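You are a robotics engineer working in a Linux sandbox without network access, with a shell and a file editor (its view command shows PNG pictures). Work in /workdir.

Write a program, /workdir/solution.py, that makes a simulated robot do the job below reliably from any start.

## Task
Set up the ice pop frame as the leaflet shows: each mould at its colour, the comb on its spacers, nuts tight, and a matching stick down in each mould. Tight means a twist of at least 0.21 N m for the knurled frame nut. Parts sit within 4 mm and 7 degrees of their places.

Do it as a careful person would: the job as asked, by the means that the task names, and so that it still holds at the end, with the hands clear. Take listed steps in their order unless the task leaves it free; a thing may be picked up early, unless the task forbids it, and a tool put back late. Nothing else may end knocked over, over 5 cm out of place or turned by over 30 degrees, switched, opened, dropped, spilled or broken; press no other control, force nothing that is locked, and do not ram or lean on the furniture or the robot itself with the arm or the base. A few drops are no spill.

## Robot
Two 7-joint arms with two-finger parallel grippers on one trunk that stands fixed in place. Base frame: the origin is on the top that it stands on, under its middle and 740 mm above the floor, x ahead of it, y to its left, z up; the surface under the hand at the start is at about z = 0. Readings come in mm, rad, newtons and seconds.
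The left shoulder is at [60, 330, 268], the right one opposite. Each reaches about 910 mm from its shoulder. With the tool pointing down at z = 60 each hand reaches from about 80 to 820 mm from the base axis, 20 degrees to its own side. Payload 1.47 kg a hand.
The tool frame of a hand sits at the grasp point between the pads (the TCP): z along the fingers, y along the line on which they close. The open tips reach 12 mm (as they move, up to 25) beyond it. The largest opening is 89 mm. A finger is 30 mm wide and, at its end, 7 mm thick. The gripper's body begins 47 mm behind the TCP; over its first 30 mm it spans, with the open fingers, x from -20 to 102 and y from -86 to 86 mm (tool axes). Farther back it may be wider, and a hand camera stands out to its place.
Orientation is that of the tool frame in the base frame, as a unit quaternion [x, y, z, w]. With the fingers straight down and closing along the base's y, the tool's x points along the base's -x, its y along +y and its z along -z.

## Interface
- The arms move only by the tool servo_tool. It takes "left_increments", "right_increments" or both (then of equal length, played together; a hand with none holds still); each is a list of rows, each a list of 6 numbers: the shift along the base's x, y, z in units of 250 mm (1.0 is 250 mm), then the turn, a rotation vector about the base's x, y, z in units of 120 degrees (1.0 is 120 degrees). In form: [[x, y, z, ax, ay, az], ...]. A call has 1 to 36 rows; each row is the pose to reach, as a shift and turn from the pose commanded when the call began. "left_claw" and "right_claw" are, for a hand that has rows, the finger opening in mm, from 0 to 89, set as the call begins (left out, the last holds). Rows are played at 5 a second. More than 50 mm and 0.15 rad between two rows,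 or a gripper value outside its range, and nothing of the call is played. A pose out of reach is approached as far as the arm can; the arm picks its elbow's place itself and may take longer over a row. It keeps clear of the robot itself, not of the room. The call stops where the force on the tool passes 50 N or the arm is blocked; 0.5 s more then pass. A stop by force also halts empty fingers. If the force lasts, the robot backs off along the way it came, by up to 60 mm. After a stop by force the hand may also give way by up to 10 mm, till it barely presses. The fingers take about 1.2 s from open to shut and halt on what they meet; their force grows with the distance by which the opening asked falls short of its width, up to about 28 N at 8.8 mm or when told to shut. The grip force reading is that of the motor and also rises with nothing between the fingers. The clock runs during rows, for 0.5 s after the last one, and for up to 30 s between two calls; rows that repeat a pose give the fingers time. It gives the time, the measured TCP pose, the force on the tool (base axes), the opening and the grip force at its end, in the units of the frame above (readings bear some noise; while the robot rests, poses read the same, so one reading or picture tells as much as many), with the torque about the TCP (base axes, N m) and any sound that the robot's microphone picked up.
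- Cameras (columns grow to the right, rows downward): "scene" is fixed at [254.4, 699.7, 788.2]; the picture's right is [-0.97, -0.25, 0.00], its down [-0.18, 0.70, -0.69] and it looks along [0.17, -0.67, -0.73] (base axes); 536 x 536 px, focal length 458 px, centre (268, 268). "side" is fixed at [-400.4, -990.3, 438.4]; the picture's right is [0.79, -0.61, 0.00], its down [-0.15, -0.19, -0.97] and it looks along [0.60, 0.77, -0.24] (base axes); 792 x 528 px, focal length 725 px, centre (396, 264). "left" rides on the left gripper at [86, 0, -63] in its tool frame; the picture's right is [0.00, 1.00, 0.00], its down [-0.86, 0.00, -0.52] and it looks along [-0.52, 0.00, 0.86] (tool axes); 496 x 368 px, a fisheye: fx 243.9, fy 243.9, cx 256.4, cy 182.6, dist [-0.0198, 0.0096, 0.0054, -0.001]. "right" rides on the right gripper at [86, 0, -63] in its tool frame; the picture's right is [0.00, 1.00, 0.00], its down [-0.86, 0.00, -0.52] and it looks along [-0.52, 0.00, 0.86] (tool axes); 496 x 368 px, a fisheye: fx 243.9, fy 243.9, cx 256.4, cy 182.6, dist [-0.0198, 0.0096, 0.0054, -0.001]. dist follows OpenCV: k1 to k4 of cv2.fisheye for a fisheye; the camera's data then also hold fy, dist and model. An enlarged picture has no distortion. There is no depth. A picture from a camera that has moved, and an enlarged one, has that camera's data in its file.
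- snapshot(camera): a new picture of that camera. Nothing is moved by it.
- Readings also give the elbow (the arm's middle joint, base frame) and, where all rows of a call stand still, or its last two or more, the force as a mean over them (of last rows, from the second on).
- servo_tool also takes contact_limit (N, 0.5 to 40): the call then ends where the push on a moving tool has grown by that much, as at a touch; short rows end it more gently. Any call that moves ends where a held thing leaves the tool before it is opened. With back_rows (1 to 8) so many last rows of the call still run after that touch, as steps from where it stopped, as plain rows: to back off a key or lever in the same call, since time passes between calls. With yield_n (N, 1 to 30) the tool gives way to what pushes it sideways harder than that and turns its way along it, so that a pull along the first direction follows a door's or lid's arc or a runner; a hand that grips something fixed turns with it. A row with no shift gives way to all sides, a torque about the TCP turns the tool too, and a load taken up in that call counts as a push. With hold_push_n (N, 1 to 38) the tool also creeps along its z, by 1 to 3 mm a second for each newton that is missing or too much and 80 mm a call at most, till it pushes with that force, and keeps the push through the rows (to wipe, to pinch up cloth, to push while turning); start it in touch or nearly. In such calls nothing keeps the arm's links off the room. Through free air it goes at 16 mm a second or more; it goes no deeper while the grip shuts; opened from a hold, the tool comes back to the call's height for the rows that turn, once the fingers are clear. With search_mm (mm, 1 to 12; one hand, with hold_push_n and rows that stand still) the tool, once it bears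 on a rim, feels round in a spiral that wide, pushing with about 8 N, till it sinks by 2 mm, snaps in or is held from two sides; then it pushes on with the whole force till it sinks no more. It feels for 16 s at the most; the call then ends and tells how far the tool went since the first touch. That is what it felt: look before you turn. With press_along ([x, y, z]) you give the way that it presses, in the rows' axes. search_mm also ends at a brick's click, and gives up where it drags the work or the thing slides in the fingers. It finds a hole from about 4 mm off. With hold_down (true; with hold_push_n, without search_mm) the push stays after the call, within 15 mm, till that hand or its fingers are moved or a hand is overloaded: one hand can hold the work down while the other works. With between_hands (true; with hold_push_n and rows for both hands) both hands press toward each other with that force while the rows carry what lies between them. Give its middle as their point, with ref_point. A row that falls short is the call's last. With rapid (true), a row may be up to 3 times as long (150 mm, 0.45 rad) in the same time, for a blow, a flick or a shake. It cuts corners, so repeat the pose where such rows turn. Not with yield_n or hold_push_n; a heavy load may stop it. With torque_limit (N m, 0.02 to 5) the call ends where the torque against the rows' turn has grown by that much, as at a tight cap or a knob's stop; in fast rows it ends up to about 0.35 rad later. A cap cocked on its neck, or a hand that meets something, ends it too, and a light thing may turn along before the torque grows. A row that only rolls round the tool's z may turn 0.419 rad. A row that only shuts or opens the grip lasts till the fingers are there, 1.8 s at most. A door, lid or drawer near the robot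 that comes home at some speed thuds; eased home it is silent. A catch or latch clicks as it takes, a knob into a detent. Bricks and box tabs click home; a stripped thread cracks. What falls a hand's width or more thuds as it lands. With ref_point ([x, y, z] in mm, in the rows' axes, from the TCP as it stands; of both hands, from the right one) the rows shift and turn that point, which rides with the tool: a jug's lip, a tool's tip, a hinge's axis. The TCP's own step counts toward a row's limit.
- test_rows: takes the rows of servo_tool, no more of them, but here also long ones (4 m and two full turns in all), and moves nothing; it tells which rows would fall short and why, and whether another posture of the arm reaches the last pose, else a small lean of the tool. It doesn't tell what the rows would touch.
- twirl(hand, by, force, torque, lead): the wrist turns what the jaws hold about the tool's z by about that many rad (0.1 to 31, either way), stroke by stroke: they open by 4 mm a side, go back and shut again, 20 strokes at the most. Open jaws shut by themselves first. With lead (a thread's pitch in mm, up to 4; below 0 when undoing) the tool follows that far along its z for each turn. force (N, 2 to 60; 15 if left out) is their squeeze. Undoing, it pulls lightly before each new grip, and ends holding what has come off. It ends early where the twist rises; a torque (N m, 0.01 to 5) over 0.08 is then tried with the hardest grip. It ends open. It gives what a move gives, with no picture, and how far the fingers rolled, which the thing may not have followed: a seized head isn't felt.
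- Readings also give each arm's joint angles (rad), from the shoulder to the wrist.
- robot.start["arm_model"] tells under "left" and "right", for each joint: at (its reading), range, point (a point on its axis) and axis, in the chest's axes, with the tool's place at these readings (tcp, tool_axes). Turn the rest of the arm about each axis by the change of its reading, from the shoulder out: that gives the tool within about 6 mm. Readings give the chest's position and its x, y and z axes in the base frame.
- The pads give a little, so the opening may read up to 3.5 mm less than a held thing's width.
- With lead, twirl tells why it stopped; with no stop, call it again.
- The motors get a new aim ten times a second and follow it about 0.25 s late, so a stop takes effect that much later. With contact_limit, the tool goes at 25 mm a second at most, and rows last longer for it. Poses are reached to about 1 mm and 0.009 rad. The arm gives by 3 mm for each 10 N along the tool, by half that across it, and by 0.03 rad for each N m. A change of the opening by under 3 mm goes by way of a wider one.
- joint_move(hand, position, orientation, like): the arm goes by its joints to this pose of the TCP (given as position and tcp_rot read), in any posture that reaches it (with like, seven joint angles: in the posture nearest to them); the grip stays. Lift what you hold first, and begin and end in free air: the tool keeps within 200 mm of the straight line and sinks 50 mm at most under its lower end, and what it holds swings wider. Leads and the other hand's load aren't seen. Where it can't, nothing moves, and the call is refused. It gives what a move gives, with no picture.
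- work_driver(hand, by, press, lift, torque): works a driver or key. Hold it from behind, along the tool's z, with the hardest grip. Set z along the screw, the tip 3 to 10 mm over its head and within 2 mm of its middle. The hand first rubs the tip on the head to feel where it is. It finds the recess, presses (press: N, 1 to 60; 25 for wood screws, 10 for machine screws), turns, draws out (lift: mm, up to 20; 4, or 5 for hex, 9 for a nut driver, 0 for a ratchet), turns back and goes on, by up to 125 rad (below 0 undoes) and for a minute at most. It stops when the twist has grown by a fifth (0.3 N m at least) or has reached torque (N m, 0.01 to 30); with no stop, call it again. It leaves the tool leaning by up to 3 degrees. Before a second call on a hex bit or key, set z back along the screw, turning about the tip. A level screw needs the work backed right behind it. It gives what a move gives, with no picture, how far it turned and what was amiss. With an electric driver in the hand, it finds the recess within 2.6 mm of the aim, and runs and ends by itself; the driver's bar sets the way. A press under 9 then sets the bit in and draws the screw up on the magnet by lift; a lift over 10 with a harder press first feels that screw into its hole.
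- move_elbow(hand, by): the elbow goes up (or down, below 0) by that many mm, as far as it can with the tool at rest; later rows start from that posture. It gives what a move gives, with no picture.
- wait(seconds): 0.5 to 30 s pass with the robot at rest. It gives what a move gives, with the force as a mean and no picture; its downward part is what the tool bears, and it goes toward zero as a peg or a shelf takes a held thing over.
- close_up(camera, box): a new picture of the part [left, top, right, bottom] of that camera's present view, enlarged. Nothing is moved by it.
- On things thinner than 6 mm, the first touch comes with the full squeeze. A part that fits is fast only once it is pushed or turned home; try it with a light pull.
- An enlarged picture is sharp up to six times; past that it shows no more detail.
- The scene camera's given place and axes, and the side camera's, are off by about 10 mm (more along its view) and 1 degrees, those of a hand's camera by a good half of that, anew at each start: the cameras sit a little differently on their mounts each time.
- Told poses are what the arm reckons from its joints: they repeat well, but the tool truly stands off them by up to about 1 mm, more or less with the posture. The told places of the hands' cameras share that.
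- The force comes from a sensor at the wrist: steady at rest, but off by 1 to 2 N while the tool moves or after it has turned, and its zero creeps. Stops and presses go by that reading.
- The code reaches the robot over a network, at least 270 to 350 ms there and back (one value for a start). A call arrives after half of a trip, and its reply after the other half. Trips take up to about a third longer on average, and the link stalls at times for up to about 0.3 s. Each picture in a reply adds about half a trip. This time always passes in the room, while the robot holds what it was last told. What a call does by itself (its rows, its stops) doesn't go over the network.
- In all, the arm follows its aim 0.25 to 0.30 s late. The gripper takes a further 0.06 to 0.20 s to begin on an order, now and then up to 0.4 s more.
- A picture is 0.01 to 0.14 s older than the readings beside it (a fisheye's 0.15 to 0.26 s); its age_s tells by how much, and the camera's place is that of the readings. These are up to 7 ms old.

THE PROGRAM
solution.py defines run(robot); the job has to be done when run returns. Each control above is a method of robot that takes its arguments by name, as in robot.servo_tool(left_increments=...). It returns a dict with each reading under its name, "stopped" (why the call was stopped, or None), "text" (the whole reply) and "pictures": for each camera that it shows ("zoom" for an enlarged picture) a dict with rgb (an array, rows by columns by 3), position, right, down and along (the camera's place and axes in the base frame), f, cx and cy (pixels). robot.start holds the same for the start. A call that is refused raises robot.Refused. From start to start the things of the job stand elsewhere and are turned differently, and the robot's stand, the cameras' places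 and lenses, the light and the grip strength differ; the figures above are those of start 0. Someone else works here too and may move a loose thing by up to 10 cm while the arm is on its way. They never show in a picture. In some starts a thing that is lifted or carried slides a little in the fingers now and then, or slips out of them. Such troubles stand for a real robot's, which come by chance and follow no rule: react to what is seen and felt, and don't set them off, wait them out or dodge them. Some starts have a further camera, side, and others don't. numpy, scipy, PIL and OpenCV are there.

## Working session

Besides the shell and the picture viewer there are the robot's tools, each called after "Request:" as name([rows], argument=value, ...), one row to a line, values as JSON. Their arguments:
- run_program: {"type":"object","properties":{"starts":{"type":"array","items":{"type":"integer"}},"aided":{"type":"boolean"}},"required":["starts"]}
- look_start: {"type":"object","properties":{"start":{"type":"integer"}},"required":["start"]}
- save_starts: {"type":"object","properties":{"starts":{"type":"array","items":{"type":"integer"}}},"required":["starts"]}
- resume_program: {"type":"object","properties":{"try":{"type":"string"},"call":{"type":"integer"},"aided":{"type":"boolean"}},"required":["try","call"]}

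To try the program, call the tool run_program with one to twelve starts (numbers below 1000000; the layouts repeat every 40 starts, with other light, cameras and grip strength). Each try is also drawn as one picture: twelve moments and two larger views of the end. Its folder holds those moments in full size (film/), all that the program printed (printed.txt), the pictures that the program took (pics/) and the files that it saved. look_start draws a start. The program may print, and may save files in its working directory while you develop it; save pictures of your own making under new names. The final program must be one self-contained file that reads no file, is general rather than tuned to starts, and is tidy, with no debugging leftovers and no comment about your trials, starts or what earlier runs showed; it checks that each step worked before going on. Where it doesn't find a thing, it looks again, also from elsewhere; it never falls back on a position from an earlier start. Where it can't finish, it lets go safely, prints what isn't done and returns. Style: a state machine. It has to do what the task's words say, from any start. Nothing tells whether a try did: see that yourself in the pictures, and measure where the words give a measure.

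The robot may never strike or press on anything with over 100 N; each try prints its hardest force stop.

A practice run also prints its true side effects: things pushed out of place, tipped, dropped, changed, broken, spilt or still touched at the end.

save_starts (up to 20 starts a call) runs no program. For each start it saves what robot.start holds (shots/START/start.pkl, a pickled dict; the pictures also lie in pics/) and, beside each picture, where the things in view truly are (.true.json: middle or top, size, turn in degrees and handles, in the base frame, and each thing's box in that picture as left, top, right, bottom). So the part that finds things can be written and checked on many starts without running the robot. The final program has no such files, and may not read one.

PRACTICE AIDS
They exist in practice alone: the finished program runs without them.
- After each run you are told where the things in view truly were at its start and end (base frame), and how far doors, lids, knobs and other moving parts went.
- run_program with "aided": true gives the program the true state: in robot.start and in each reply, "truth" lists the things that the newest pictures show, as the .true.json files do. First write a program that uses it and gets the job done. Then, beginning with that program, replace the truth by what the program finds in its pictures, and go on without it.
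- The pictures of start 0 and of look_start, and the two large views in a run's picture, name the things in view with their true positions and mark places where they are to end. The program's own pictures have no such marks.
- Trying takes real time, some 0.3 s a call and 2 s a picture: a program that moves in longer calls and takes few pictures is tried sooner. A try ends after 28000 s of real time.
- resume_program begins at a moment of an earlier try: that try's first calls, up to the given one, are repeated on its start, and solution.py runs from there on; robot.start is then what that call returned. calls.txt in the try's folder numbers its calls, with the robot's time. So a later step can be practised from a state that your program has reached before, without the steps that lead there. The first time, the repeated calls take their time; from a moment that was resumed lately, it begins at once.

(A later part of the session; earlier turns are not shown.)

```bash
cd /workdir && cat src/h_lookout.py src/i_grasp.py
```

```text
# ---------------------------------------------------------------- looking

SEEN = 0.55


class Lookout:
    """Keeps the cell's knowledge of the things up to date."""

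    def __init__(self, cell):
        self.cell = cell

    def look(self, points, far, views, arms=None, pitches=(28,), width=None):
        """Adds the most telling new view of these points to the views."""
        arm = self.cell.go_to_see(points, far, views, arms, pitches)
        views.append(arm.picture(np.mean(points, axis=0), width) if width else arm.picture())
        views[-1].robot_bodies += [Body(arm.load.shape, arm.load.pose) for arm in self.cell.arms if arm.load]

    def first_looks(self):
        """Lifts each hand where it is and tips its camera down, to find the table and with it the wall."""
        cell, views = self.cell, []
        balls = np.vstack([arm.balls(arm.linkage.told) for arm in cell.arms] + [STAND_BALLS[:3]])
        for arm in sorted(cell.arms, key=lambda arm: -arm.pose[2, 3]):
            goal = arm.pose @ about(Z * -200, Y * (25 * DEG - np.arcsin(arm.pose[2, 0])))
            goal[2, 3] = 400
            arm.move(between(arm.pose, goal))
            views.append(arm.picture(slope=1.4))
        fixed = [View(picture, Mount(), (), balls) for name, picture in cell.robot.start["pictures"].items()
                 if name not in HANDS]
        cell.table = find_table(views + fixed, [arm.linkage.shoulder for arm in cell.arms])
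        return views

    def survey(self):
        """Finds how the cameras sit on the hands, and every thing on the table. Returns the labels' colours."""
        cell, frame = self.cell, None
        views = [] if cell.table else self.first_looks()
        for count in (9, 11, 13, 15):
            while len(views) < count:
                self.look(cell.table_points(), 470, views)
            for arm in cell.arms:
                shift_mount(arm.mount, views)
            if comb := find_part(views, COMBS, "blue", Ground(cell.table.pose, TABLE_SIZE, 5.0), [], 0):
                fit(views, [Freedom(comb, ON_TABLE)], [], (12, 8, 5, 3), True, self.mount_freedoms(0.1))
                if frame := find_fixture(views, FRAME, cell.table, [comb]):
                    break
        else:
            raise Trouble("the frame or the comb wasn't found")
        cell.frame, cell.things = frame, [frame, comb]
        self.calibrate(views, (4, 3, 2, 2))
        comb.refit(views, cell.things)
        self.find_missing(views)
        near = self.near_views()
        views += near
        self.calibrate(views, (6, 4))
        labels = self.read_labels(views)
        self.calibrate(views, (4, 3, 2, 2))
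        if any(support([view for view in near if view.mount is one.mount], frame, cell.things)[0] < SEEN for one in near):
            raise Trouble("the frame isn't where it was")
        for thing in cell.things:
            fit(views, [thing.freedom() if isinstance(thing, Part) else Freedom(thing, ON_TABLE)], cell.things, (3, 2))
        self.search(views)
        return labels

    def near_views(self):
        """Views of the frame from near by, with each camera and from several sides."""
        near, points = [], apply(self.cell.frame.pose, [[x, 0, PLATE_TOP] for x in SLOTS])
        for arm in self.cell.arms:
            own = []
            with contextlib.suppress(NoWay):
                for pitches in ((0,), (25, -15), (0,)):
                    self.look(points, 230, own, [arm], pitches)
            near += own
        return near

    def mount_freedoms(self, spread):
        """Lets each camera turn about its hand's TCP, and shift by about so many mm."""
        return [Freedom(arm.mount, (spread, spread, 2 * spread, 0.7, 0.7, 0.7), shift(inverse(CAMERA)[:3, 3]))
                for arm in self.cell.arms]

    def calibrate(self, views, reaches):
        """Fits both camera mounts closely, to views of the frame, the comb and their own fingers."""
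        cell = self.cell
        free = [Freedom(body, ON_TABLE) for body in [cell.frame] + cell.parts(COMBS)]
        free += [Freedom(finger, (0.2, 0.2, 0.2, 0, 0, 0)) for view in views[-6:] for finger in view.fingers]
        fit(views, free, cell.things, reaches, mounts=self.mount_freedoms(1.5))

    def read_labels(self, views):
        """Turns the known frame so that its labels are on its -y side, and returns their colours."""
        frame = self.cell.frame
        patch = np.array([[x, -47, z] for x in np.linspace(-17, 17, 6) for z in (58, 62, 72, 76)])
        for _ in range(6):
            readings = []
            for pose in (frame.pose, frame.pose @ turn(Z * np.pi)):
                votes = np.zeros((len(SLOTS), len(COLOURS)))
                for view, (k, x) in itertools.product(views, enumerate(SLOTS)):
                    points = apply(pose, patch + X * x)
                    if unit(view.eye - points[0]) @ pose[:3, 1] < -0.2:
                        shown = view.shows(points, [thing for thing in self.cell.things if thing is not frame])
                        columns, rows = np.int32(np.rint(view.project(points[shown]))).T
                        votes[k] += np.bincount(view.colours[rows, columns], minlength=len(COLOURS))
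                readings.append((votes[:, [COLOURS.index(colour) for colour in FLAVOURS]], pose))
            votes, frame.pose = max(readings, key=lambda reading: reading[0].sum())
            labels = [FLAVOURS[k] for k in votes.argmax(1)]
            if sorted(labels) == sorted(2 * FLAVOURS) and np.all(votes.max(1) > 8 + 0.6 * votes.sum(1)):
                return labels
            sides = [[x, y, 66] for x in SLOTS for y in (-49, 49)]
            self.look(apply(frame.pose, sides), 300, views, pitches=(-15,))
        raise Trouble("the frame's labels can't be read")

    def missing(self):
        shapes = [thing.shape for thing in self.cell.things]
        return ([shape for shape in FIXTURES if shape not in shapes],
                [(kind, colour) for kind, colour, count in PARTS for _ in range(count - len(self.cell.parts(kind, colour)))])

    def find_missing(self, views):
        """Adds to the known things whichever of the missing ones these views show."""
        cell = self.cell
        fixtures, parts = self.missing()
        for shape in fixtures:
            cell.things += filter(None, [find_fixture(views, shape, cell.table, cell.things)])
        ground = Ground(cell.table.pose, TABLE_SIZE, 5.0)
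        for kind, colour in parts:
            part = self.find_seated(views, kind, colour) or find_part(views, kind, colour, ground, cell.things)
            cell.things += filter(None, [part])

    def find_seated(self, views, kind, colour):
        """A part of this kind and colour that sits in a seat where none was known, or None."""
        things = self.cell.things
        for seat in self.cell.seats:
            part = Part(kind, colour, seat.pose)
            if seat.holds(part) and not any(map(seat.holds, self.cell.parts())):
                if part.refit(views, things) > 0.7 and colour_share(views, part, things) > 0.7 and seat.holds(part):
                    return part
        return None

    def search(self, views):
        """Looks over the table from more and more places, as long as a part is missing."""
        for far in (400, 330, 330, 330, 280):
            self.find_missing(views)
            if not self.missing()[1]:
                return
            for _ in range(3):
                self.look(self.cell.table_points(), far, views)
        self.find_missing(views)

    def rescan(self, point):
        """Looks anew around a point, forgets what is no longer where it was, and finds it again."""
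        cell, views = self.cell, []
        for _ in range(3):
            self.look(circle(200, 20, point[:2], 6).tolist() + [[*point[:2], 20]], 370, views)
        self.follow_frame(views)
        cell.things = [thing for thing in cell.things if thing is cell.frame or not self.doubts(views, thing)]
        self.search(views)

    def study(self, part):
        """Finds from near by how a part lies, or that it isn't there."""
        cell, views = self.cell, []
        size = 130 + 2 * part.shape.radius
        for pitches in ((28, 0), (0,), (0, -15)):
            self.look([part.bulk], 150 + size / 2, views, pitches=pitches, width=size)
        self.fit_frame(views)
        cell.things.remove(part)
        found = find_part(views, part.kind, part.colour, Ground(flat(*part.bulk[:2], 0), (size, size), 3.0), cell.things)
        if found:
            found.studied = True
            cell.things.append(found)

    def doubts(self, views, thing, within=2.5):
        """Whether these views should show a good deal of a thing, and don't."""
        others = self.cell.things
        share, tried = support(views, thing, others, within)
        if tried < 0.12 * len(thing.shape.points):
            return False
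        return share < 0.5 or (thing.colour not in (None, "white") and colour_share(views, thing, others) < 0.35)

    def check_around(self, view, point):
        """Makes sure that the things near a point are where they were."""
        things = self.cell.things
        for thing in things:
            if norm(thing.middle - point) < thing.shape.radius + 70 and self.doubts([view], thing, within=4):
                raise Trouble(f"something has changed around {np.round(thing.middle)}")

    def fit_frame(self, views, span=8.0):
        """Fits the frame, with what sits in it. Returns whether these views bear it out."""
        cell, frame = self.cell, self.cell.frame
        group = [frame] + cell.riders
        before, start = [thing.pose for thing in group], frame.pose
        for reach in (0, span):
            frame.pose = shift(-Z * start[2, 3]) @ start
            if reach:
                slide(views, frame, cell.things, reach)
            for rider in group[1:]:
                rider.pose = frame.pose @ inverse(start) @ rider.pose
            fit(views, [Freedom(frame, (4, 4, 0.3, 0, 0, 2), riders=group[1:])], cell.things, (6, 3, 2))
            shares, counts = np.array([support(views, thing, cell.things, within=0.8) for thing in group]).T
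            if shares @ counts >= SEEN * counts.sum():
                return True
            for thing, pose in zip(group, before):
                thing.pose = pose
        return False

    def follow_frame(self, views):
        """Finds the frame again if it has been moved, and takes what sits in it along."""
        cell, frame = self.cell, self.cell.frame
        for _ in range(4):
            if self.fit_frame(views):
                return
            for _ in range(2):
                self.look(apply(frame.pose, oblong(450, 200, 40)), 420, views)
            found = find_fixture(views, FRAME, cell.table, [], least_share=0.3)
            if found:
                half_turn = turn(Z * np.pi * (found.pose[:3, 0] @ frame.pose[:3, 0] < 0))
                change = found.pose @ half_turn @ inverse(frame.pose)
                for thing in [frame] + cell.riders:
                    thing.pose = change @ thing.pose
        raise Trouble("the frame wasn't found again")

    def fit_load(self, arm, views, roll=0.3):
        """Finds how the load sits between the fingers, where it may have slid along the pads and turned on them.

        Its distance from the camera shows least, so that is left as it was unless the picture speaks against it.
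        """
        part, others, start = arm.load, self.cell.things, arm.load.pose
        pads = arm.pose @ shift(Z * (tip_reach(arm.opening) - 7))
        sight = pads @ turn(Y * -46 * DEG)
        guesses = [(0, 0, 0.1, 0, 0.12), (0, 0, 2, 0, 0.04)]
        guesses += [(angle, 16, 2, skew, -skew / 60) for skew in (0, 5) for angle in (0, 7, -7, 15, -15, 25, -25)]
        results = []
        for angle, span, freedom, skew, bonus in guesses:
            part.pose = about(pads[:3, 3], pads[:3, 1] * angle * DEG) @ start
            spread = 3, 0.5, freedom, roll + skew, 0.3 + 2 * freedom, 0.3 + skew
            if span:
                slide(views, part, others, span, (pads[:3, 0], pads[:3, 2]))
            fit(views, [Freedom(part, spread, sight)], others, (10 + 2 * skew, 6 + skew, 3 + skew // 2, 2, 2))
            results.append((support(views, part, others, within=0.3)[0] + bonus, part.pose))
            if len(results) > 1 and max(share for share, _ in results) > 0.85 - 0.03 * skew:
                break
        share, pose = max(results, key=lambda pair: pair[0])
        part.pose = pose if share > 0.5 else start
        arm.load_in_tool = inverse(arm.pose) @ part.pose
        return share > 0.5


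# ---------------------------------------------------------------- planning grips

STROKE = 120 * DEG


class Grip:
    """One way to hold a part: the tool's pose in the part's frame, as the fingers close and once they hold it.

    The hand may pitch about the line between its pads, stand aside of that line, or come in with a slight roll.
    """

    def __init__(self, kind, place, width, pitch, depth, play, aside, roll):
        self.width, self.opening = width, min(width + 2 * play, OPEN)
        self.pitch, self.roll = pitch, roll
        self.is_coaxial = pitch == aside == roll == 0 and place[2, 2] > 0.9
        on_line = place @ pointing_down(0, pitch * DEG)
        reach = [aside, 0, depth - tip_reach(width)]
        self.in_part = self.at_pick = on_line @ shift(reach)
        if roll:
            low_tip = [0, np.sign(roll) * (self.opening / 2 + 3.7), tip_reach(width)]
            self.at_pick = self.in_part @ about(low_tip, X * roll * DEG)
        self.standoff = 28 + min(45, depth - ((kind.shape.corners - place[:3, 3]) @ on_line[:3, 2]).min())
        self.cost = (4 * kind.depths.index(depth) + 2 * (width != kind.widths[0]) + 5 * (self.opening < width + 10)
                     + 6 * (kind is COMBS and pitch != 0) + 8 * (aside != 0) + 0.7 * abs(roll))

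    def backed_off(self, pose):
        return pose @ shift(-Z * self.standoff)


class Hook(Grip):
    """The lower corners of two leaning finger tips, set in neighbouring funnels of the comb to draw it to one side."""

    def __init__(self, x, side, lean, camera_up):
        self.width = self.opening = SLOTS[1] - SLOTS[0] - 7.3
        self.pitch, self.roll, self.standoff = camera_up * lean, 0, 35
        self.cost = abs(x) / 8 + abs(lean - 22) / 2
        rise = max(1.5, (4.7 - 11 * np.sin(lean * DEG)) / np.cos(lean * DEG))
        self.in_part = self.at_pick = (shift([x, 2.5 * side, COMB_TOP + rise])
                                       @ pointing_down(-side * camera_up * np.pi / 2, self.pitch * DEG)
                                       @ shift([10.5 * camera_up, 0, 4.5 - tip_reach(self.opening)]))


@functools.cache
def grips_of(kind):
    places = [(flat(0, 0, yaw * DEG, kind.grip_height), width) for yaw, width in kind.widths.items()]
    length = kind.shape.high[2]
    if length < OPEN:
        places += [(shift(Z * length / 2) @ turn(X * side * np.pi / 2), length) for side in (-1, 1)]
    variants = [(7, 0, 0), (3.5, 0, 0)]
    if kind is MOULDS:
        variants += [(3.5, 0, side * roll) for side in (-1, 1) for roll in (5, 10)]
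    else:
        variants += [(3.5, side * 9, 0) for side in (-1, 1)]
    return [Grip(kind, *place, pitch, depth, *variant) for place, pitch, depth, variant
            in itertools.product(places, range(-180, 180, 10), kind.depths, variants)]


class Transfer:
    """A plan to take a part by a grip and set it down at a goal, which is its seat or a place on the way."""

    def __init__(self, arm, part, grip, goal, cost):
        self.arm, self.part, self.grip, self.goal, self.cost = arm, part, grip, goal, cost
        self.seat = None

    @property
    def pick(self):
        return self.part.pose @ self.grip.at_pick

    @property
    def place(self):
        return self.goal @ inverse(self.arm.load_in_tool)

    @property
    def short(self):
        return self.part.pose[2, 3] - self.goal[2, 3]

    @property
    def depth(self):
        return self.seat.mouth - self.seat.height if self.seat else 0.0


def cheapest(plans):
    return min((plan for plan in plans if plan and plan.cost < np.inf), key=lambda plan: plan.cost, default=None)


def lean_cost(down):
    """A cost for a tool whose z has this downward part."""
    lean = np.arccos(np.clip(down, -1, 1))
    return np.where(lean < 75 * DEG, 5 * lean + 5 * lean ** 2, np.inf)


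def lean_costs(kind, pose, goal):
    """For each grip of a kind, what it costs to take a part from this pose and what to set it down at that goal."""
    grips = grips_of(kind)
    return (lean_cost(-np.array([grip.at_pick[:3, 2] for grip in grips]) @ pose[2, :3]) + [grip.cost for grip in grips],
            lean_cost(-np.array([grip.in_part[:3, 2] for grip in grips]) @ goal[2, :3]))


class GripPlanner:
    """Weighs the ways of taking one part and setting it down. Poses at which an arm has failed are shunned."""

    def __init__(self, cell, part, shunned, *left_out):
        self.cell, self.part, self.shunned = cell, part, shunned
        self.space = cell.space(part, *left_out)
        self.rests = [rest for rest in part.kind.rests if part.kind is not STICKS or tilt_of(rest)]
        self.known = {}

    def tightness(self, arm, grip, pose):
        """A cost for how little room the arm has at this pose and on its way out; endless where it has none."""
        key = arm.hand, grip.opening, np.int32(np.rint(100 * pose)).tobytes()
            self.known[key] = self.weigh(arm, grip, pose)

    def weigh(self, arm, grip, pose):
        balls = hand_balls(grip.opening)
        stages = [(0, balls), (0, hand_balls(grip.width)), (12, balls), (25, balls)]
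        if any(self.space.gap(move_balls(pose @ shift(-Z * back), hand), 5) < 1 for back, hand in stages):
            return np.inf
        gap = np.inf
        for place in (shift(Z * 8) @ pose, grip.backed_off(pose)):
            joints = arm.linkage.posture(place)
            gap = -np.inf if joints is None else min(gap, arm.gap(self.space, joints, balls))
            if gap < 1:
                return np.inf
        hand = move_balls(pose, balls)
        to_trunk = ball_gaps(hand, self.cell.trunk_balls).min()
        to_other = ball_gaps(hand, arm.other.linkage.column()[-1:]).min()
        failures = sum(20 if norm(turn_between(pose, at)) < 0.3 else 6
                       for other, at in self.shunned if arm is other and norm((pose - at)[:3, 3]) < 25)
        return np.square(max(0, 9 - gap) / 2) + max(0, 40 - to_trunk) / 3 + max(0, 110 - to_other) / 12 + failures

    def best_goal(self, arm, grip, pick, goals, limit=np.inf):
        """The cheapest of these goals (each a cost and a pose) for a part that is held by this grip."""
        lean = lean_cost(-goals[0][1][2, :3] @ grip.in_part[:3, 2])
        options = [(cost + lean + 0.4 * arm.effort(goal @ grip.in_part, pick), goal)
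                   for cost, goal in goals if cost + lean < limit]
        best = limit, None
        for cost, goal in sorted(options, key=lambda option: option[0]):
            if cost >= best[0]:
                break
            best = min(best, (cost + self.tightness(arm, grip, goal @ grip.in_part), goal), key=lambda option: option[0])
        return best

    def plan(self, goals):
        """The cheapest transfer to one of these goals, or None."""
        if not goals:
            return None
        grips = grips_of(self.part.kind)
        now, later = lean_costs(self.part.kind, self.part.pose, goals[0][1])
        best, limit = None, np.inf
        for k, arm in itertools.product(np.argsort(now + later), self.cell.arms):
            if now[k] + later[k] >= limit - 1:
                break
            pick = self.part.pose @ grips[k].at_pick
            cost = now[k] + 0.4 * arm.effort(pick)
            if cost + later[k] < limit:
                cost += self.tightness(arm, grips[k], pick)
            if cost + later[k] < limit:
                rest, goal = self.best_goal(arm, grips[k], pick, goals, limit - cost)
                if goal is not None:
                    limit = cost + rest
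                    best = Transfer(arm, self.part, grips[k], goal, limit)
        return best

    def handiest(self, point):
        """The arm that reaches a point best: the nearer one, unless it is hemmed in."""
        return min(self.cell.arms, key=lambda arm: norm(arm.linkage.shoulder - point)
                   - 3 * min(self.space.box_gaps(arm.linkage.shoulder[None], slice(None)).min(), 265))

    def free_places(self, arms, toward, rest):
        """Goals on open parts of the table that these arms reach, on the way toward a point."""
        cell, part = self.cell, self.part
        steps = [np.arange(90 - side / 2, side / 2 - 90, 20.0) for side in TABLE_SIZE]
        points = apply(cell.table.pose, [[x, y, 3] for x, y in itertools.product(*steps)])
        room = np.minimum(self.space.box_gaps(points, slice(-1)).min(0),
                          ball_gaps(np.pad(points, ((0, 0), (0, 1))), self.space.balls) - 40)
        costs = np.square(np.maximum(0, 85 - room) / 14) + (norm(points - part.middle) + norm(points - toward)) / 130
        for arm in arms:
            costs += np.square(np.maximum(0, np.abs(norm((points - arm.linkage.shoulder)[:, :2]) - 430) - 170) / 25)
        costs[room < 38] = np.inf
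        lowest = apply(rest, part.shape.corners)[:, 2].min()
        lying = shift(-apply(rest, part.shape.middle) * [1, 1, 0] - Z * lowest) @ rest
        goals = []
        while costs.min() < np.inf and len(goals) < 140:
            point = points[costs.argmin()]
            poses = [flat(*point[:2], yaw * DEG) @ lying for yaw in range(0, 360, 30)]
            goals += [(costs.min(), pose) for pose in poses
                      if self.space.gap(move_balls(pose, shape_balls(part.shape)), floor=False) > 12]
            costs[norm(points - point) < 90] = np.inf
        if tilt_of(rest):
            grips = grips_of(part.kind)
            grips = [grips[k] for k in np.argsort(np.add(*lean_costs(part.kind, rest, np.eye(4))))[:3]]
            goals = [(cost + min(30, *[self.tightness(arm, grip, goal @ grip.at_pick) for arm in arms for grip in grips]),
                      goal) for cost, goal in goals]
        least = min((cost for cost, _ in goals), default=0)
        return [(cost - least, goal) for cost, goal in goals]

    def plan_into(self, seat):
        plan = self.plan_twirl() if self.part.seat is seat else self.plan([(0, pose) for pose in seat.poses()])
        if plan:
            plan.seat = seat
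        return plan

    def plan_twirl(self):
        """A grip along a nut's axis with room for the wrist's strokes, or None."""
        part, plans = self.part, []
        for arm, grip in itertools.product(self.cell.arms, grips_of(part.kind)):
            pose = part.pose @ grip.in_part
            joints = arm.linkage.posture(pose @ turn(Z * STROKE / 2)) if grip.is_coaxial and not grip.cost else None
            if joints is not None and abs(joints[6]) < 1.5:
                room = [self.tightness(arm, grip, pose @ turn(Z * angle)) for angle in np.linspace(0, STROKE, 5)]
                plans.append(Transfer(arm, part, grip, part.pose, max(room) + joints[6] ** 2 + 0.4 * arm.effort(pose)))
        return cheapest(plans)

    def place_aside(self, arm, grip):
        """An open place on the table for a part that is already held."""
        for rest in self.rests:
            goals = self.free_places([arm], self.part.middle, rest)
            if goals and (goal := self.best_goal(arm, grip, arm.pose, goals)[1]) is not None:
                return goal
        raise NoWay(f"there is no place to set the {self.part} down")

    def plan_aside(self, toward):
        """A transfer to an open place on the table, in the best of the part's rests that can be reached."""
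        arms = {self.handiest(self.part.middle), self.handiest(toward)}
        plans = (self.plan(self.free_places(arms, toward, rest)) for rest in self.rests)
        return next(filter(None, plans), None) or (self.plan_drag() if self.part.kind is COMBS else None)

    def blockers(self):
        """The loose parts that have to go before this one can be taken; none if that wouldn't help."""
        cell, part = self.cell, self.part
        near = sorted((other for other in cell.parts() if other is not part and not other.seat),
                      key=lambda other: Space([other]).gap(part.balls(), 300, floor=False))
        for count in (1, 2, 4, 8):
            if plan := GripPlanner(cell, part, self.shunned, *near[:count]).plan([(0, part.pose)]):
                hand = np.vstack([move_balls(plan.pick @ shift(-Z * back), hand_balls(plan.grip.opening))
                                  for back in (0, 15, 30)])
                return [other for other in near[:count] if Space([other]).gap(hand, floor=False) < 9]
        return []

    def plan_drag(self):
        """A transfer that draws the comb along the table, to where a hand has room to grip it."""
        part, options, plans = self.part, [], []
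        grips = [grip for grip in grips_of(COMBS) if grip.is_coaxial]
        least = min(0, self.space.gap(part.balls(), floor=False))
        for far, side, along in itertools.product(range(12, 80, 6), (-1, 1), range(-60, 61, 15)):
            half_way, goal = [part.pose @ shift([share * along, share * side * far, 0]) for share in (0.5, 1)]
            room = max(self.space.gap(move_balls(goal @ grip.at_pick, hand_balls(grip.opening)), floor=False)
                       for grip in grips)
            gap = min(self.space.gap(move_balls(pose, shape_balls(COMB)), floor=False) for pose in (half_way, goal))
            if room > 3 and gap > least:
                options.append(((far + abs(along)) / 10 + max(0, 12 - room) + max(0, 12 - gap), side, goal))
        options.sort(key=lambda option: option[0])
        for (cost, side, goal), x, arm in itertools.product(options[:6], (0, -48, 48), self.cell.arms):
            for hook in (Hook(x, side, lean, camera_up) for lean in (22, 16, 12, 32) for camera_up in (1, -1)):
                tightness = sum(self.tightness(arm, hook, pose @ hook.in_part) for pose in (part.pose, goal))
                plans.append(Transfer(arm, part, hook, goal, cost + tightness + hook.cost))
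        return cheapest(plans)
```

```bash
cd /workdir && grep -v "^\s*$" runs/024_start65/notes.txt | head -30 | cut -c1-200; python3 lg.py runs/024_start65 30 42 260; echo ======; grep -n "nut" runs/024_start77/notes.txt | head -60 | cut -c1-200
```

```text
  7     9     detour 44 cpu 0.2
 18    29     detour 84 cpu 0.4
 23    41     detour 54 cpu 0.3
 32    56     detour None cpu 0.1
 32    56 TROUBLE travel no free way for the left arm
 32    56     detour None cpu 0.1
 32    56 TROUBLE travel no free way for the left arm
 32    56     detour None cpu 0.1
 32    56 TROUBLE travel no free way for the left arm
 32    56     detour None cpu 0.1
 32    56 TROUBLE travel no free way for the left arm
 32    56     detour None cpu 0.1
 32    56 TROUBLE travel no free way for the left arm
 32    56     detour None cpu 0.1
 32    56 TROUBLE travel no free way for the left arm
 32    56     detour None cpu 0.1
 32    56 TROUBLE travel no free way for the left arm
 32    56     detour None cpu 0.1
 32    56 TROUBLE travel no free way for the left arm
 32    56     detour None cpu 0.1
 32    56 TROUBLE travel no free way for the left arm
 32    56     detour None cpu 0.1
 32    56 TROUBLE travel no free way for the left arm
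 32    56     detour None cpu 0.1
 32    56 TROUBLE travel no free way for the left arm
 32    56     detour None cpu 0.1
 32    56 TROUBLE travel no free way for the left arm
 32    56     detour None cpu 0.1
 32    56 TROUBLE travel no free way for the left arm
 32    56     detour None cpu 0.1
30 test_rows right 
31 56.4 servo_tool right {} rows 13 err [-0.2  0.3 -0.9] [-0.  -0.2  0.2] pos [368.3, -152.9, 388.2] F [1.2, 0.1, 0.5] M [0.04, 0.19, -0.12] g 88.9 0.1 
     t: 56.4
left_position: [-294.2, -27.0, 388.3]
left_tcp_rot: [0.97, 0.0, 0.242, 0.002]
left_wrist_force: [-0.3, -0.6, -0.8]
left_moment: [0.09, -0.06, 0.0]
left_gripper_width: 88.9
left_gripper_force: 0.1
left_joint angles: [-0.091, -0.986, 1.461, 0.792, 0.658,
32 close_up right 
33 test_rows right 
34 89.5 servo_tool right {} rows 7 err [0.3 0.6 0.4] [-0.3  0.1  0.3] pos [348.6, 63.5, 214.3] F [0.5, -0.1, 0.2] M [0.05, 0.05, -0.05] g 88.9 0.0 
     t: 89.5
left_position: [-294.3, -27.0, 388.2]
left_tcp_rot: [0.97, 0.0, 0.243, 0.002]
left_wrist_force: [-0.4, -0.2, -0.3]
left_moment: [0.04, -0.05, -0.03]
left_gripper_width: 88.9
left_gripper_force: 0.1
left_joint angles: [-0.091, -0.986, 1.461, 0.791, 0.65
35 close_up right 
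36 test_rows right 
37 93.1 servo_tool right {} rows 9 err [-0.1 -0.3 -0.9] [ 0.2  0.3 -0.1] pos [437.3, 119.7, 200.3] F [0.5, 0.1, 0.0] M [0.04, 0.01, -0.06] g 88.9 0.1 
     t: 93.1
left_position: [-294.3, -27.0, 388.3]
left_tcp_rot: [0.97, 0.0, 0.243, 0.002]
left_wrist_force: [-0.2, -0.3, -0.4]
left_moment: [0.06, -0.02, -0.02]
left_gripper_width: 88.9
left_gripper_force: 0.0
left_joint angles: [-0.091, -0.986, 1.461, 0.792, 0.65
38 close_up right 
39 test_rows right 
40 97.4 servo_tool right {} rows 13 err [ 0.3 -0.7  0.6] [ 0.1 -0.1  0.1] pos [371.2, 151.7, 214.1] F [0.2, -0.6, -0.1] M [0.11, 0.01, -0.05] g 88.9 0.1 
     t: 97.4
left_position: [-294.2, -27.0, 388.3]
left_tcp_rot: [0.97, 0.0, 0.243, 0.002]
left_wrist_force: [-0.3, -0.2, -0.4]
left_moment: [0.05, -0.03, -0.02]
left_gripper_width: 88.9
left_gripper_force: 0.0
left_joint angles: [-0.091, -0.986, 1.461, 0.792, 0.65
41 close_up right 
42 130.8 servo_tool right {'contact_limit': 10} rows 2 err [-0.4  0.4  0.3] [0. 0. 0.] pos [370.8, 152.1, 264.4] F [0.1, -0.1, 0.0] M [0.0, 0.02, 0.0] g 88.9 0.0 
     t: 130.8
left_position: [-294.2, -27.0, 388.3]
left_tcp_rot: [0.97, 0.0, 0.243, 0.002]
left_wrist_force: [0.2, -0.3, -0.4]
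left_moment: [0.05, 0.03, -0.02]
left_gripper_width: 88.9
left_gripper_force: 0.1
left_joint angles: [-0.091, -0.986, 1.461, 0.792, 0.658
======
94:250   424 == yellow nut (191.2 193.0 0.0|0.0 0.0 145.9) left w28/42 p-10 r0 cost 3.1 -> yellow nut at -170 mm cpu 1.3
95:254   430     refit yellow nut [0.3 0.1 0.0|0.0 0.0 0.0] 0.93
102:267   448     refit yellow nut [-0.3 -1.4 1.3|-0.3 0.7 0.3] 0.94
103:267   448 == yellow nut (312.3 107.2 121.3|0.0 0.0 120.8) left w28/42 p0 r0 cost 1.2 -> yellow nut at -170 mm cpu 0.4
104:271   453     refit yellow nut [-0.2 0.7 0.0|-0.0 0.0 -0.0] 0.72
108:276   528     refit yellow nut [-0.8 1.8 2.1|1.0 0.6 0.4] 0.91
109:276   528 == yellow nut (310.7 109.1 119.9|0.0 0.0 120.9) left w28/42 p0 r0 cost 0.9 -> yellow nut at -170 mm cpu 0.5
110:282   540     refit yellow nut [2.0 -0.1 0.0|0.0 -0.0 -0.0] 0.88
115:287   622     refit yellow nut [-0.2 -2.7 -0.3|-0.3 0.8 0.4] 0.98
116:287   622 == yellow nut (166.8 -388.2 0.0|0.0 -0.0 -118.2) left w28/42 p-20 r0 cost 11.0 -> yellow nut at +170 mm cpu 0.8
117:291   630     refit yellow nut [1.1 0.1 0.0|-0.0 0.0 0.0] 0.87
123:304   648     refit yellow nut [1.3 -0.1 1.7|0.1 0.1 1.8] 0.93
124:304   648 == yellow nut (317.2 -232.0 121.6|0.0 -0.0 -162.1) left w28/42 p0 r0 cost 0.1 -> yellow nut at +170 mm cpu 0.5
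125:307   651     refit yellow nut [0.4 0.1 0.0|0.0 0.0 -0.0] 0.84
129:312   724     refit yellow nut [-0.9 1.7 2.4|1.1 0.0 -0.8] 0.95
130:312   724 == yellow nut (315.4 -231.0 119.9|0.0 -0.0 -163.1) right w28/42 p0 r0 cost 0.7 -> yellow nut at +170 mm cpu 0.3
131:318   735     refit yellow nut [1.5 0.3 0.0|0.0 -0.0 0.0] 0.89
136:323   816     refit yellow nut [3.0 -3.2 0.8|-0.6 -0.1 0.4] 0.97
137:323   816 == yellow nut (317.4 -233.1 116.0|0.0 -0.0 -163.2) right w28/42 p0 r0 cost 1.2 -> yellow nut at +170 mm cpu 0.3
138:327   822     refit yellow nut [-0.2 1.9 0.0|0.0 -0.0 -0.0] 0.87
143:332   841     refit yellow nut [0.1 3.4 0.3|0.9 -0.2 -1.6] 0.91
144:332   841 == yellow nut (318.1 -230.9 116.9|0.0 -0.0 -165.3) right w28/42 p0 r0 cost 0.3 -> yellow nut at +170 mm cpu 0.3
145:335   844     refit yellow nut [-0.9 0.2 0.0|0.0 -0.0 -0.0] 0.89
150:340   864     refit yellow nut [-0.0 -0.3 0.2|-2.1 1.1 -0.3] 0.91
151:340   864 == yellow nut (317.9 -230.6 117.0|0.0 -0.0 -165.3) right w28/42 p0 r0 cost 0.3 -> yellow nut at +170 mm cpu 0.3
152:343   866     refit yellow nut [-0.7 0.2 0.0|0.0 -0.0 -0.0] 0.90
157:348   886     refit yellow nut [0.2 0.3 0.2|1.1 -0.5 -1.3] 0.91
158:348   886 == yellow nut (317.8 -230.8 117.1|0.0 -0.0 -166.3) right w28/42 p0 r0 cost 0.3 -> yellow nut at +170 mm cpu 0.3
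159:351   889     refit yellow nut [-0.5 0.3 0.0|0.0 -0.0 -0.0] 0.88
164:356   908     refit yellow nut [-0.2 -0.4 -0.1|-2.0 1.5 -1.5] 0.90
165:356   908 == yellow nut (317.5 -230.8 116.8|0.0 -0.0 -168.3) right w28/42 p0 r0 cost 0.3 -> yellow nut at +170 mm cpu 0.3
166:359   911     refit yellow nut [-0.2 0.3 0.0|0.0 -0.0 -0.0] 0.88
171:364   931     refit yellow nut [0.3 0.3 0.2|0.8 -0.6 0.2] 0.92
172:364   931 == yellow nut (317.6 -230.9 117.0|0.0 -0.0 -168.3) right w28/42 p0 r0 cost 0.3 -> yellow nut at +170 mm cpu 0.3
173:367   933     refit yellow nut [-0.5 0.4 0.0|0.0 -0.0 -0.0] 0.89
178:372   953     refit yellow nut [0.2 0.1 0.1|0.4 -0.4 -0.0] 0.92
179:372   953 == yellow nut (317.5 -230.8 116.9|0.0 -0.0 -168.3) right w28/42 p0 r0 cost 0.3 -> yellow nut at +170 mm cpu 0.3
180:375   955     refit yellow nut [-0.5 0.4 0.0|0.0 -0.0 -0.0] 0.90
185:380   975     refit yellow nut [0.1 0.2 -0.0|1.0 -0.4 0.5] 0.92
186:380   975 == yellow nut (317.3 -231.0 116.9|0.0 -0.0 -167.3) right w28/42 p0 r0 cost 0.3 -> yellow nut at +170 mm cpu 0.3
187:383   978     refit yellow nut [-0.5 0.5 0.0|0.0 -0.0 -0.0] 0.88
192:388   998     refit yellow nut [-0.2 -0.3 -0.0|-1.9 1.6 -1.2] 0.91
193:388   998 == yellow nut (317.2 -231.1 116.9|0.0 -0.0 -168.4) right w28/42 p0 r0 cost 0.3 -> yellow nut at +170 mm cpu 0.3
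194:391  1001     refit yellow nut [-0.4 0.5 0.0|0.0 -0.0 -0.0] 0.88
199:396  1020     refit yellow nut [0.2 0.1 0.2|0.1 -0.0 -0.8] 0.90
200:396  1020 == yellow nut (317.2 -230.9 117.1|0.0 -0.0 -169.4) right w28/42 p0 r0 cost 0.3 -> yellow nut at +170 mm cpu 0.3
201:400  1024     refit yellow nut [-0.3 0.8 0.0|0.0 -0.0 0.0] 0.88
206:405  1044     refit yellow nut [0.2 0.2 0.1|1.0 -0.3 0.1] 0.90
207:405  1044 == yellow nut (317.2 -230.8 117.0|0.0 -0.0 -169.4) right w28/42 p0 r0 cost 0.3 -> yellow nut at +170 mm cpu 0.3
208:409  1047     refit yellow nut [-0.7 0.4 0.0|0.0 -0.0 0.0] 0.88
213:414  1067     refit yellow nut [-0.1 -0.2 -0.0|-1.2 0.9 -0.9] 0.89
```

```bash
cd /workdir && python3 lg.py runs/024_start107 68 81 500; cat exp/trace.py | head -120; cat lg.py; cat cache.py
```

```text
68 close_up left 
69 test_rows left 
70 153.3 servo_tool left {'left_claw': 63.0} rows 17 err [-0.  -0.5  0.2] [-0.  -0.1  0. ] pos [188.4, 259.8, 98.0] F [-0.1, -0.5, 0.1] M [0.1, -0.03, -0.01] g 62.7 0.1 
     t: 153.3
left_position: [188.4, 259.8, 98.0]
left_tcp_rot: [0.969, 0.084, -0.226, -0.06]
left_wrist_force: [-0.1, -0.5, 0.1]
left_moment: [0.1, -0.03, -0.01]
left_gripper_width: 62.7
left_gripper_force: 0.1
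left_joint angles: [0.492, -0.543, -0.138, 2.92, 0.03, 1.223, 0.546]
left_elbow: [-30.9, 387.2, 546.1]
right_position: [508.9, -492.5, 277.1]
right_tcp_rot: [0.93, 0.368, 0.0, 0.0]
right_wrist_force: [0.0, -0.5, 0.9]
right_moment: [0.01, 0.01, 0.02]
right_gripper_width: 88.9
right_gripper_for
71 test_rows left left hand would fall short: row 2 (row 2: the arm would meet the robot's body; short by 12.0 mm and 0.0 rad; no clear posture reaches the last pose from here; it does with the tool turned by [0.471, 0
72 test_rows left 
73 163.6 servo_tool left {} rows 34 err [ 0.1 -0.1  0. ] [ 0.1 -0.   0.2] pos [-274.5, 691.2, 402.1] F [0.1, 0.3, -0.4] M [-0.08, 0.04, -0.04] g 62.7 0.1 
     t: 163.6
left_position: [-274.5, 691.2, 402.1]
left_tcp_rot: [0.126, 0.991, -0.017, 0.027]
left_wrist_force: [0.1, 0.3, -0.4]
left_moment: [-0.08, 0.04, -0.04]
left_gripper_width: 62.7
left_gripper_force: 0.1
left_joint angles: [-0.188, -0.4, -1.791, 1.325, -0.367, 1.772, 0.836]
left_elbow: [-72.0, 357.0, 533.9]
right_position: [508.9, -492.4, 277.1]
right_tcp_rot: [0.93, 0.368, 0.0, 0.0]
right_wrist_force: [-0.1, -0.3, 1.1]
right_moment: [0.0, 0.01, 0.02]
right_gripper_width: 88.9
right_gripper
74 test_rows left 
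75 166.0 servo_tool left {} rows 6 err [ 0.1  0.8 -0.2] [-0.1  0.1 -0.1] pos [-456.0, 518.1, 387.1] F [0.4, 0.4, 0.9] M [-0.14, 0.07, -0.04] g 62.7 0.1 
     t: 166.0
left_position: [-456.0, 518.1, 387.1]
left_tcp_rot: [-0.098, 0.995, 0.0, -0.001]
left_wrist_force: [0.4, 0.4, 0.9]
left_moment: [-0.14, 0.07, -0.04]
left_gripper_width: 62.7
left_gripper_force: 0.1
left_joint angles: [-0.408, -0.515, -1.972, 1.178, -0.478, 1.726, 0.826]
left_elbow: [-108.0, 310.1, 513.0]
right_position: [508.9, -492.4, 277.1]
right_tcp_rot: [0.93, 0.368, 0.0, 0.0]
right_wrist_force: [-0.2, -0.7, 0.8]
right_moment: [0.07, -0.02, 0.02]
right_gripper_width: 88.9
right_grip
76 169.7 joint_move left {}  pos [-455.9, 517.6, 386.7] F [0.1, 0.3, 0.6] M [-0.13, 0.04, -0.03] g 62.7 0.0 
     t: 169.7
left_position: [-455.9, 517.6, 386.7]
left_tcp_rot: [-0.098, 0.995, 0.001, 0.001]
left_wrist_force: [0.1, 0.3, 0.6]
left_moment: [-0.13, 0.04, -0.03]
left_gripper_width: 62.7
left_gripper_force: 0.0
left_joint angles: [-2.737, 0.3, -0.075, 1.203, 0.024, 1.641, 0.531]
left_elbow: [-67.0, 380.2, 532.9]
right_position: [509.0, -492.4, 277.0]
right_tcp_rot: [0.93, 0.368, 0.0, 0.0]
right_wrist_force: [-0.1, -0.7, 1.0]
right_moment: [0.05, 0.01, 0.02]
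right_gripper_width: 88.9
right_gripper_f
77 test_rows right 
78 178.6 servo_tool right {'right_claw': 63.0} rows 34 err [-0.8 -0.9  0.5] [0.3 0.1 0.1] pos [188.2, 266.2, 139.1] F [-0.2, -0.6, 1.1] M [0.01, -0.07, -0.05] g 62.7 0.2 
     t: 178.6
left_position: [-455.7, 517.9, 386.9]
left_tcp_rot: [-0.098, 0.995, 0.001, 0.0]
left_wrist_force: [-0.1, 0.4, 0.0]
left_moment: [-0.15, 0.02, -0.04]
left_gripper_width: 62.7
left_gripper_force: 0.1
left_joint angles: [-2.735, 0.298, -0.077, 1.203, 0.024, 1.641, 0.531]
left_elbow: [-67.0, 380.2, 532.9]
right_position: [188.2, 266.2, 139.1]
right_tcp_rot: [0.967, 0.084, -0.233, -0.067]
right_wrist_force: [-0.2, -0.6, 1.1]
right_moment: [0.01, -0.07, -0.05]
right_gripper_width: 62.7
right_
79 179.9 servo_tool right {'right_claw': 63.0} rows 1 err [ 0.3 -0.4 -1.1] [0.1 0.  0.1] pos [188.2, 259.2, 97.1] F [0.1, -0.4, 1.3] M [0.0, -0.06, -0.04] g 62.7 0.0 
     t: 179.9
left_position: [-455.7, 517.8, 386.9]
left_tcp_rot: [-0.098, 0.995, 0.001, 0.0]
left_wrist_force: [-0.1, 0.5, 0.1]
left_moment: [-0.17, 0.02, -0.04]
left_gripper_width: 62.7
left_gripper_force: 0.1
left_joint angles: [-2.735, 0.298, -0.077, 1.203, 0.024, 1.641, 0.531]
left_elbow: [-67.0, 380.2, 532.9]
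right_position: [188.2, 259.2, 97.1]
right_tcp_rot: [0.968, 0.085, -0.227, -0.063]
right_wrist_force: [0.1, -0.4, 1.3]
right_moment: [0.0, -0.06, -0.04]
right_gripper_width: 62.7
right_gri
80 test_rows right right hand would fall short: row 2 (row 2: the arm would meet the robot's body; short by 12.0 mm and 0.0 rad; no clear posture reaches the last pose from here; it does with the tool turned by [0.471, 
81 test_rows right 
def _sh(T): return '(%.1f %.1f %.1f|%.1f %.1f %.1f)'%(*T[:3,3],*Rotation.from_matrix(T[:3,:3]).as_euler('xyz',degrees=True))
def _d(A,B): return '[%.1f %.1f %.1f|%.1f %.1f %.1f]'%(*(B[:3,3]-A[:3,3]),*turn_between(A,B)/DEG)
def _wrap(cls,name,after):
    f=getattr(cls,name)
    @functools.wraps(f)
    def w(s,*a,**k):
        gen=after(s,*a,**k);next(gen);t=time.process_time()
        try: r=f(s,*a,**k)
        except Trouble as e: LOG.note('TROUBLE',name,str(e)[:200]);raise
        try: gen.send((r,time.process_time()-t))
        except StopIteration: pass
        return r
    setattr(cls,name,w)
def _state(name):
    def after(s):
        r,dt=yield
        p=s.transfer;c=s.cell
        pickle.dump((LOG.n,name,[(next(k for k,v in globals().items() if v is b.shape),b.colour,b.pose,getattr(b,'at_rest',None),bool(getattr(b,'seat',None))) for b in c.things+[c.table]],[a.mount.pose for a in c.arms],c.things.index(p.part) if p and p.part in c.things else None),_SF);_SF.flush()
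        if name=='survey':
            LOG.note('survey cpu %.0f'%dt,_sh(c.frame.pose),*[_sh(a.mount.pose) for a in c.arms],'missing',len(s.lookout.missing()[0]),[(k.name,cc) for k,cc in s.lookout.missing()[1]],[str(b)+_sh(b.pose) for b in c.parts() if not b.at_rest])
        elif name=='choose' and r==s.approach: LOG.note('== %s %s %s w%d/%d p%d r%d cost %.1f -> %s cpu %.1f'%(p.part,_sh(p.part.pose),p.arm.hand,p.grip.width,p.grip.opening,p.grip.pitch,p.grip.roll,p.cost,p.seat or _sh(p.goal),dt))
        elif name=='grip': LOG.note('  grip',p.arm.opening,p.arm.reading('wrist_force'))
        elif name in('lower','tighten','feel'): LOG.note(' ',name,_d(p.goal,p.part.pose),p.arm.reading('wrist_force'),p.arm.reading('moment'))
        elif name in('recover','inspect','give_up','finish') or dt>3: LOG.note(' ',name,'cpu %.1f'%dt)
    return after
for _n in 'survey choose approach grip lift carry aim lower feel tighten release check recover inspect finish give_up drag'.split():
    if hasattr(Job,_n): _wrap(Job,_n,_state(_n))
def _refit(s,views,*a,**k):
    p=s.pose;r,dt=yield
    if len(views)<3: LOG.note('    refit',s,_d(p,s.pose),'%.2f'%r)
_wrap(Part,'refit',_refit)
def _fl(s,arm,view,**k):
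    p=arm.load.pose;r,dt=yield
    I=inverse(arm.pose);G=shift(Z*arm.load.kind.grip_height);LOG.note('    load',_d(I@p@G,I@arm.load.pose@G),'%.2f %d'%support(view if isinstance(view,list) else [view],arm.load,s.cell.things,.3))
_wrap(Lookout,'fit_load',_fl)
def _ff(s,views,*a,**k):
    p=s.cell.frame.pose;r,dt=yield
    LOG.note('    frame',r,_d(p,s.cell.frame.pose),'%.2f %d'%support(views,s.cell.frame,s.cell.things,.8))
_wrap(Lookout,'fit_frame',_ff)
def run(robot):
    global _SF
    _SF=open('states.pkl','wb')
    job=Job(Logged(robot))
    try: job.run()
    finally: print('t',LOG.t,'calls',LOG.n)
def _tv(s,*a,**k):
    r,dt=yield
    if dt>2: LOG.note('    travel cpu %.1f'%dt)
_wrap(Arm,'travel',_tv)
def _dt(s,*a,**k):
    r,dt=yield
    LOG.note('    detour',r and len(r),'cpu %.1f'%dt)
_wrap(Arm,'detour',_dt)
import builtins
_np=[0]
def print(*a,**k):
    if 'file' in k: return builtins.print(*a,**k)
    t=' '.join(map(str,a));_np[0]+=1
    if _np[0]<5 or not t.startswith('Trouble'): builtins.print(t[:100])
from dev import *
import sys
from scipy.spatial.transform import Rotation as R
run=sys.argv[1];a,b=int(sys.argv[2]),int(sys.argv[3]);full=len(sys.argv)>4
L=readlog(run);cur={}
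for n,name,k,r in L:
    prev=dict(cur)
    if isinstance(r,dict): cur.update(r)
    if not a<=n<=b: continue
    if isinstance(r,str): print(n,name,'REFUSED',r);continue
    h=k.get('hand') or k.get('camera') or ('left' if 'left_increments' in k else 'right')
    if name in('close_up','test_rows'): print(n,name,h,r['text'][:200] if 'short' in r['text'] else '');continue
    s=''
    if h+'_increments' in k:
        row=np.array(k[h+'_increments'][-1]);p=np.array(prev[h+'_position'])+row[:3]*250;Q=R.from_rotvec(row[3:]*2*np.pi/3)*R.from_quat(prev[h+'_tcp_rot'])
        s='rows %d err %s %s'%(len(k[h+'_increments']),np.round(cur[h+'_position']-p,1),np.round((R.from_quat(cur[h+'_tcp_rot'])*Q.inv()).as_rotvec()*57.3,1))
    print(n,'%.1f'%cur['t'],name,h,{x:y for x,y in k.items() if 'incr' not in x and x not in('hand','like','position','orientation')},s,'pos',cur[h+'_position'],'F',cur[h+'_wrist_force'],'M',cur[h+'_moment'],'g',cur[h+'_gripper_width'],cur[h+'_gripper_force'],(r.get('stopped') or '')[:60])
    if full: print('    ',r['text'][:int(sys.argv[4])])
from dev import *
import os
def cell(g,run):
    """the cell after the survey of that run"""
    f=f'{run}/states.pkl'
    if not os.path.exists(f):
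        globals().update(g);c,V=views_of(g,run);Lk=Lookout(c)
        F=[View(p,Mount()) for n,p in c.robot.start['pictures'].items() if n not in HANDS]
        c.table=table=find_table(V[:2]+F,[a.linkage.shoulder for a in c.arms]);G=Ground(table.pose,TABLE_SIZE,5.0)
        comb=find_part(V,COMBS,'blue',G,[],0);M=[Freedom(a.mount,(4,4,10,.7,.7,.7),np.eye(4)) for a in c.arms]
        fit(V,[Freedom(comb,ON_TABLE)],[],(12,8,5,3),True,M)
        K=c.things=[comb];c.frame=find_fixture(V,FRAME,table,K);K.append(c.frame)
        fit(V,[Freedom(b,ON_TABLE) for b in K],K,(4,3,2,2),mounts=M);comb.refit(V,K);Lk.find_missing(V);Lk.look=lambda *a,**k:None
        try: Lk.read_labels(V)
        except Trouble: pass
        pickle.dump((V[-1].n,'survey',[(next(k for k,v in g.items() if v is b.shape),b.colour,b.pose,getattr(b,'at_rest',None),False) for b in c.things+[c.table]],[a.mount.pose for a in c.arms],None),open(f,'wb'))
    st=states(run)[0];c,V=views_of(g,run,st[0],st[0]+1);restore(g,c,st);return c
```

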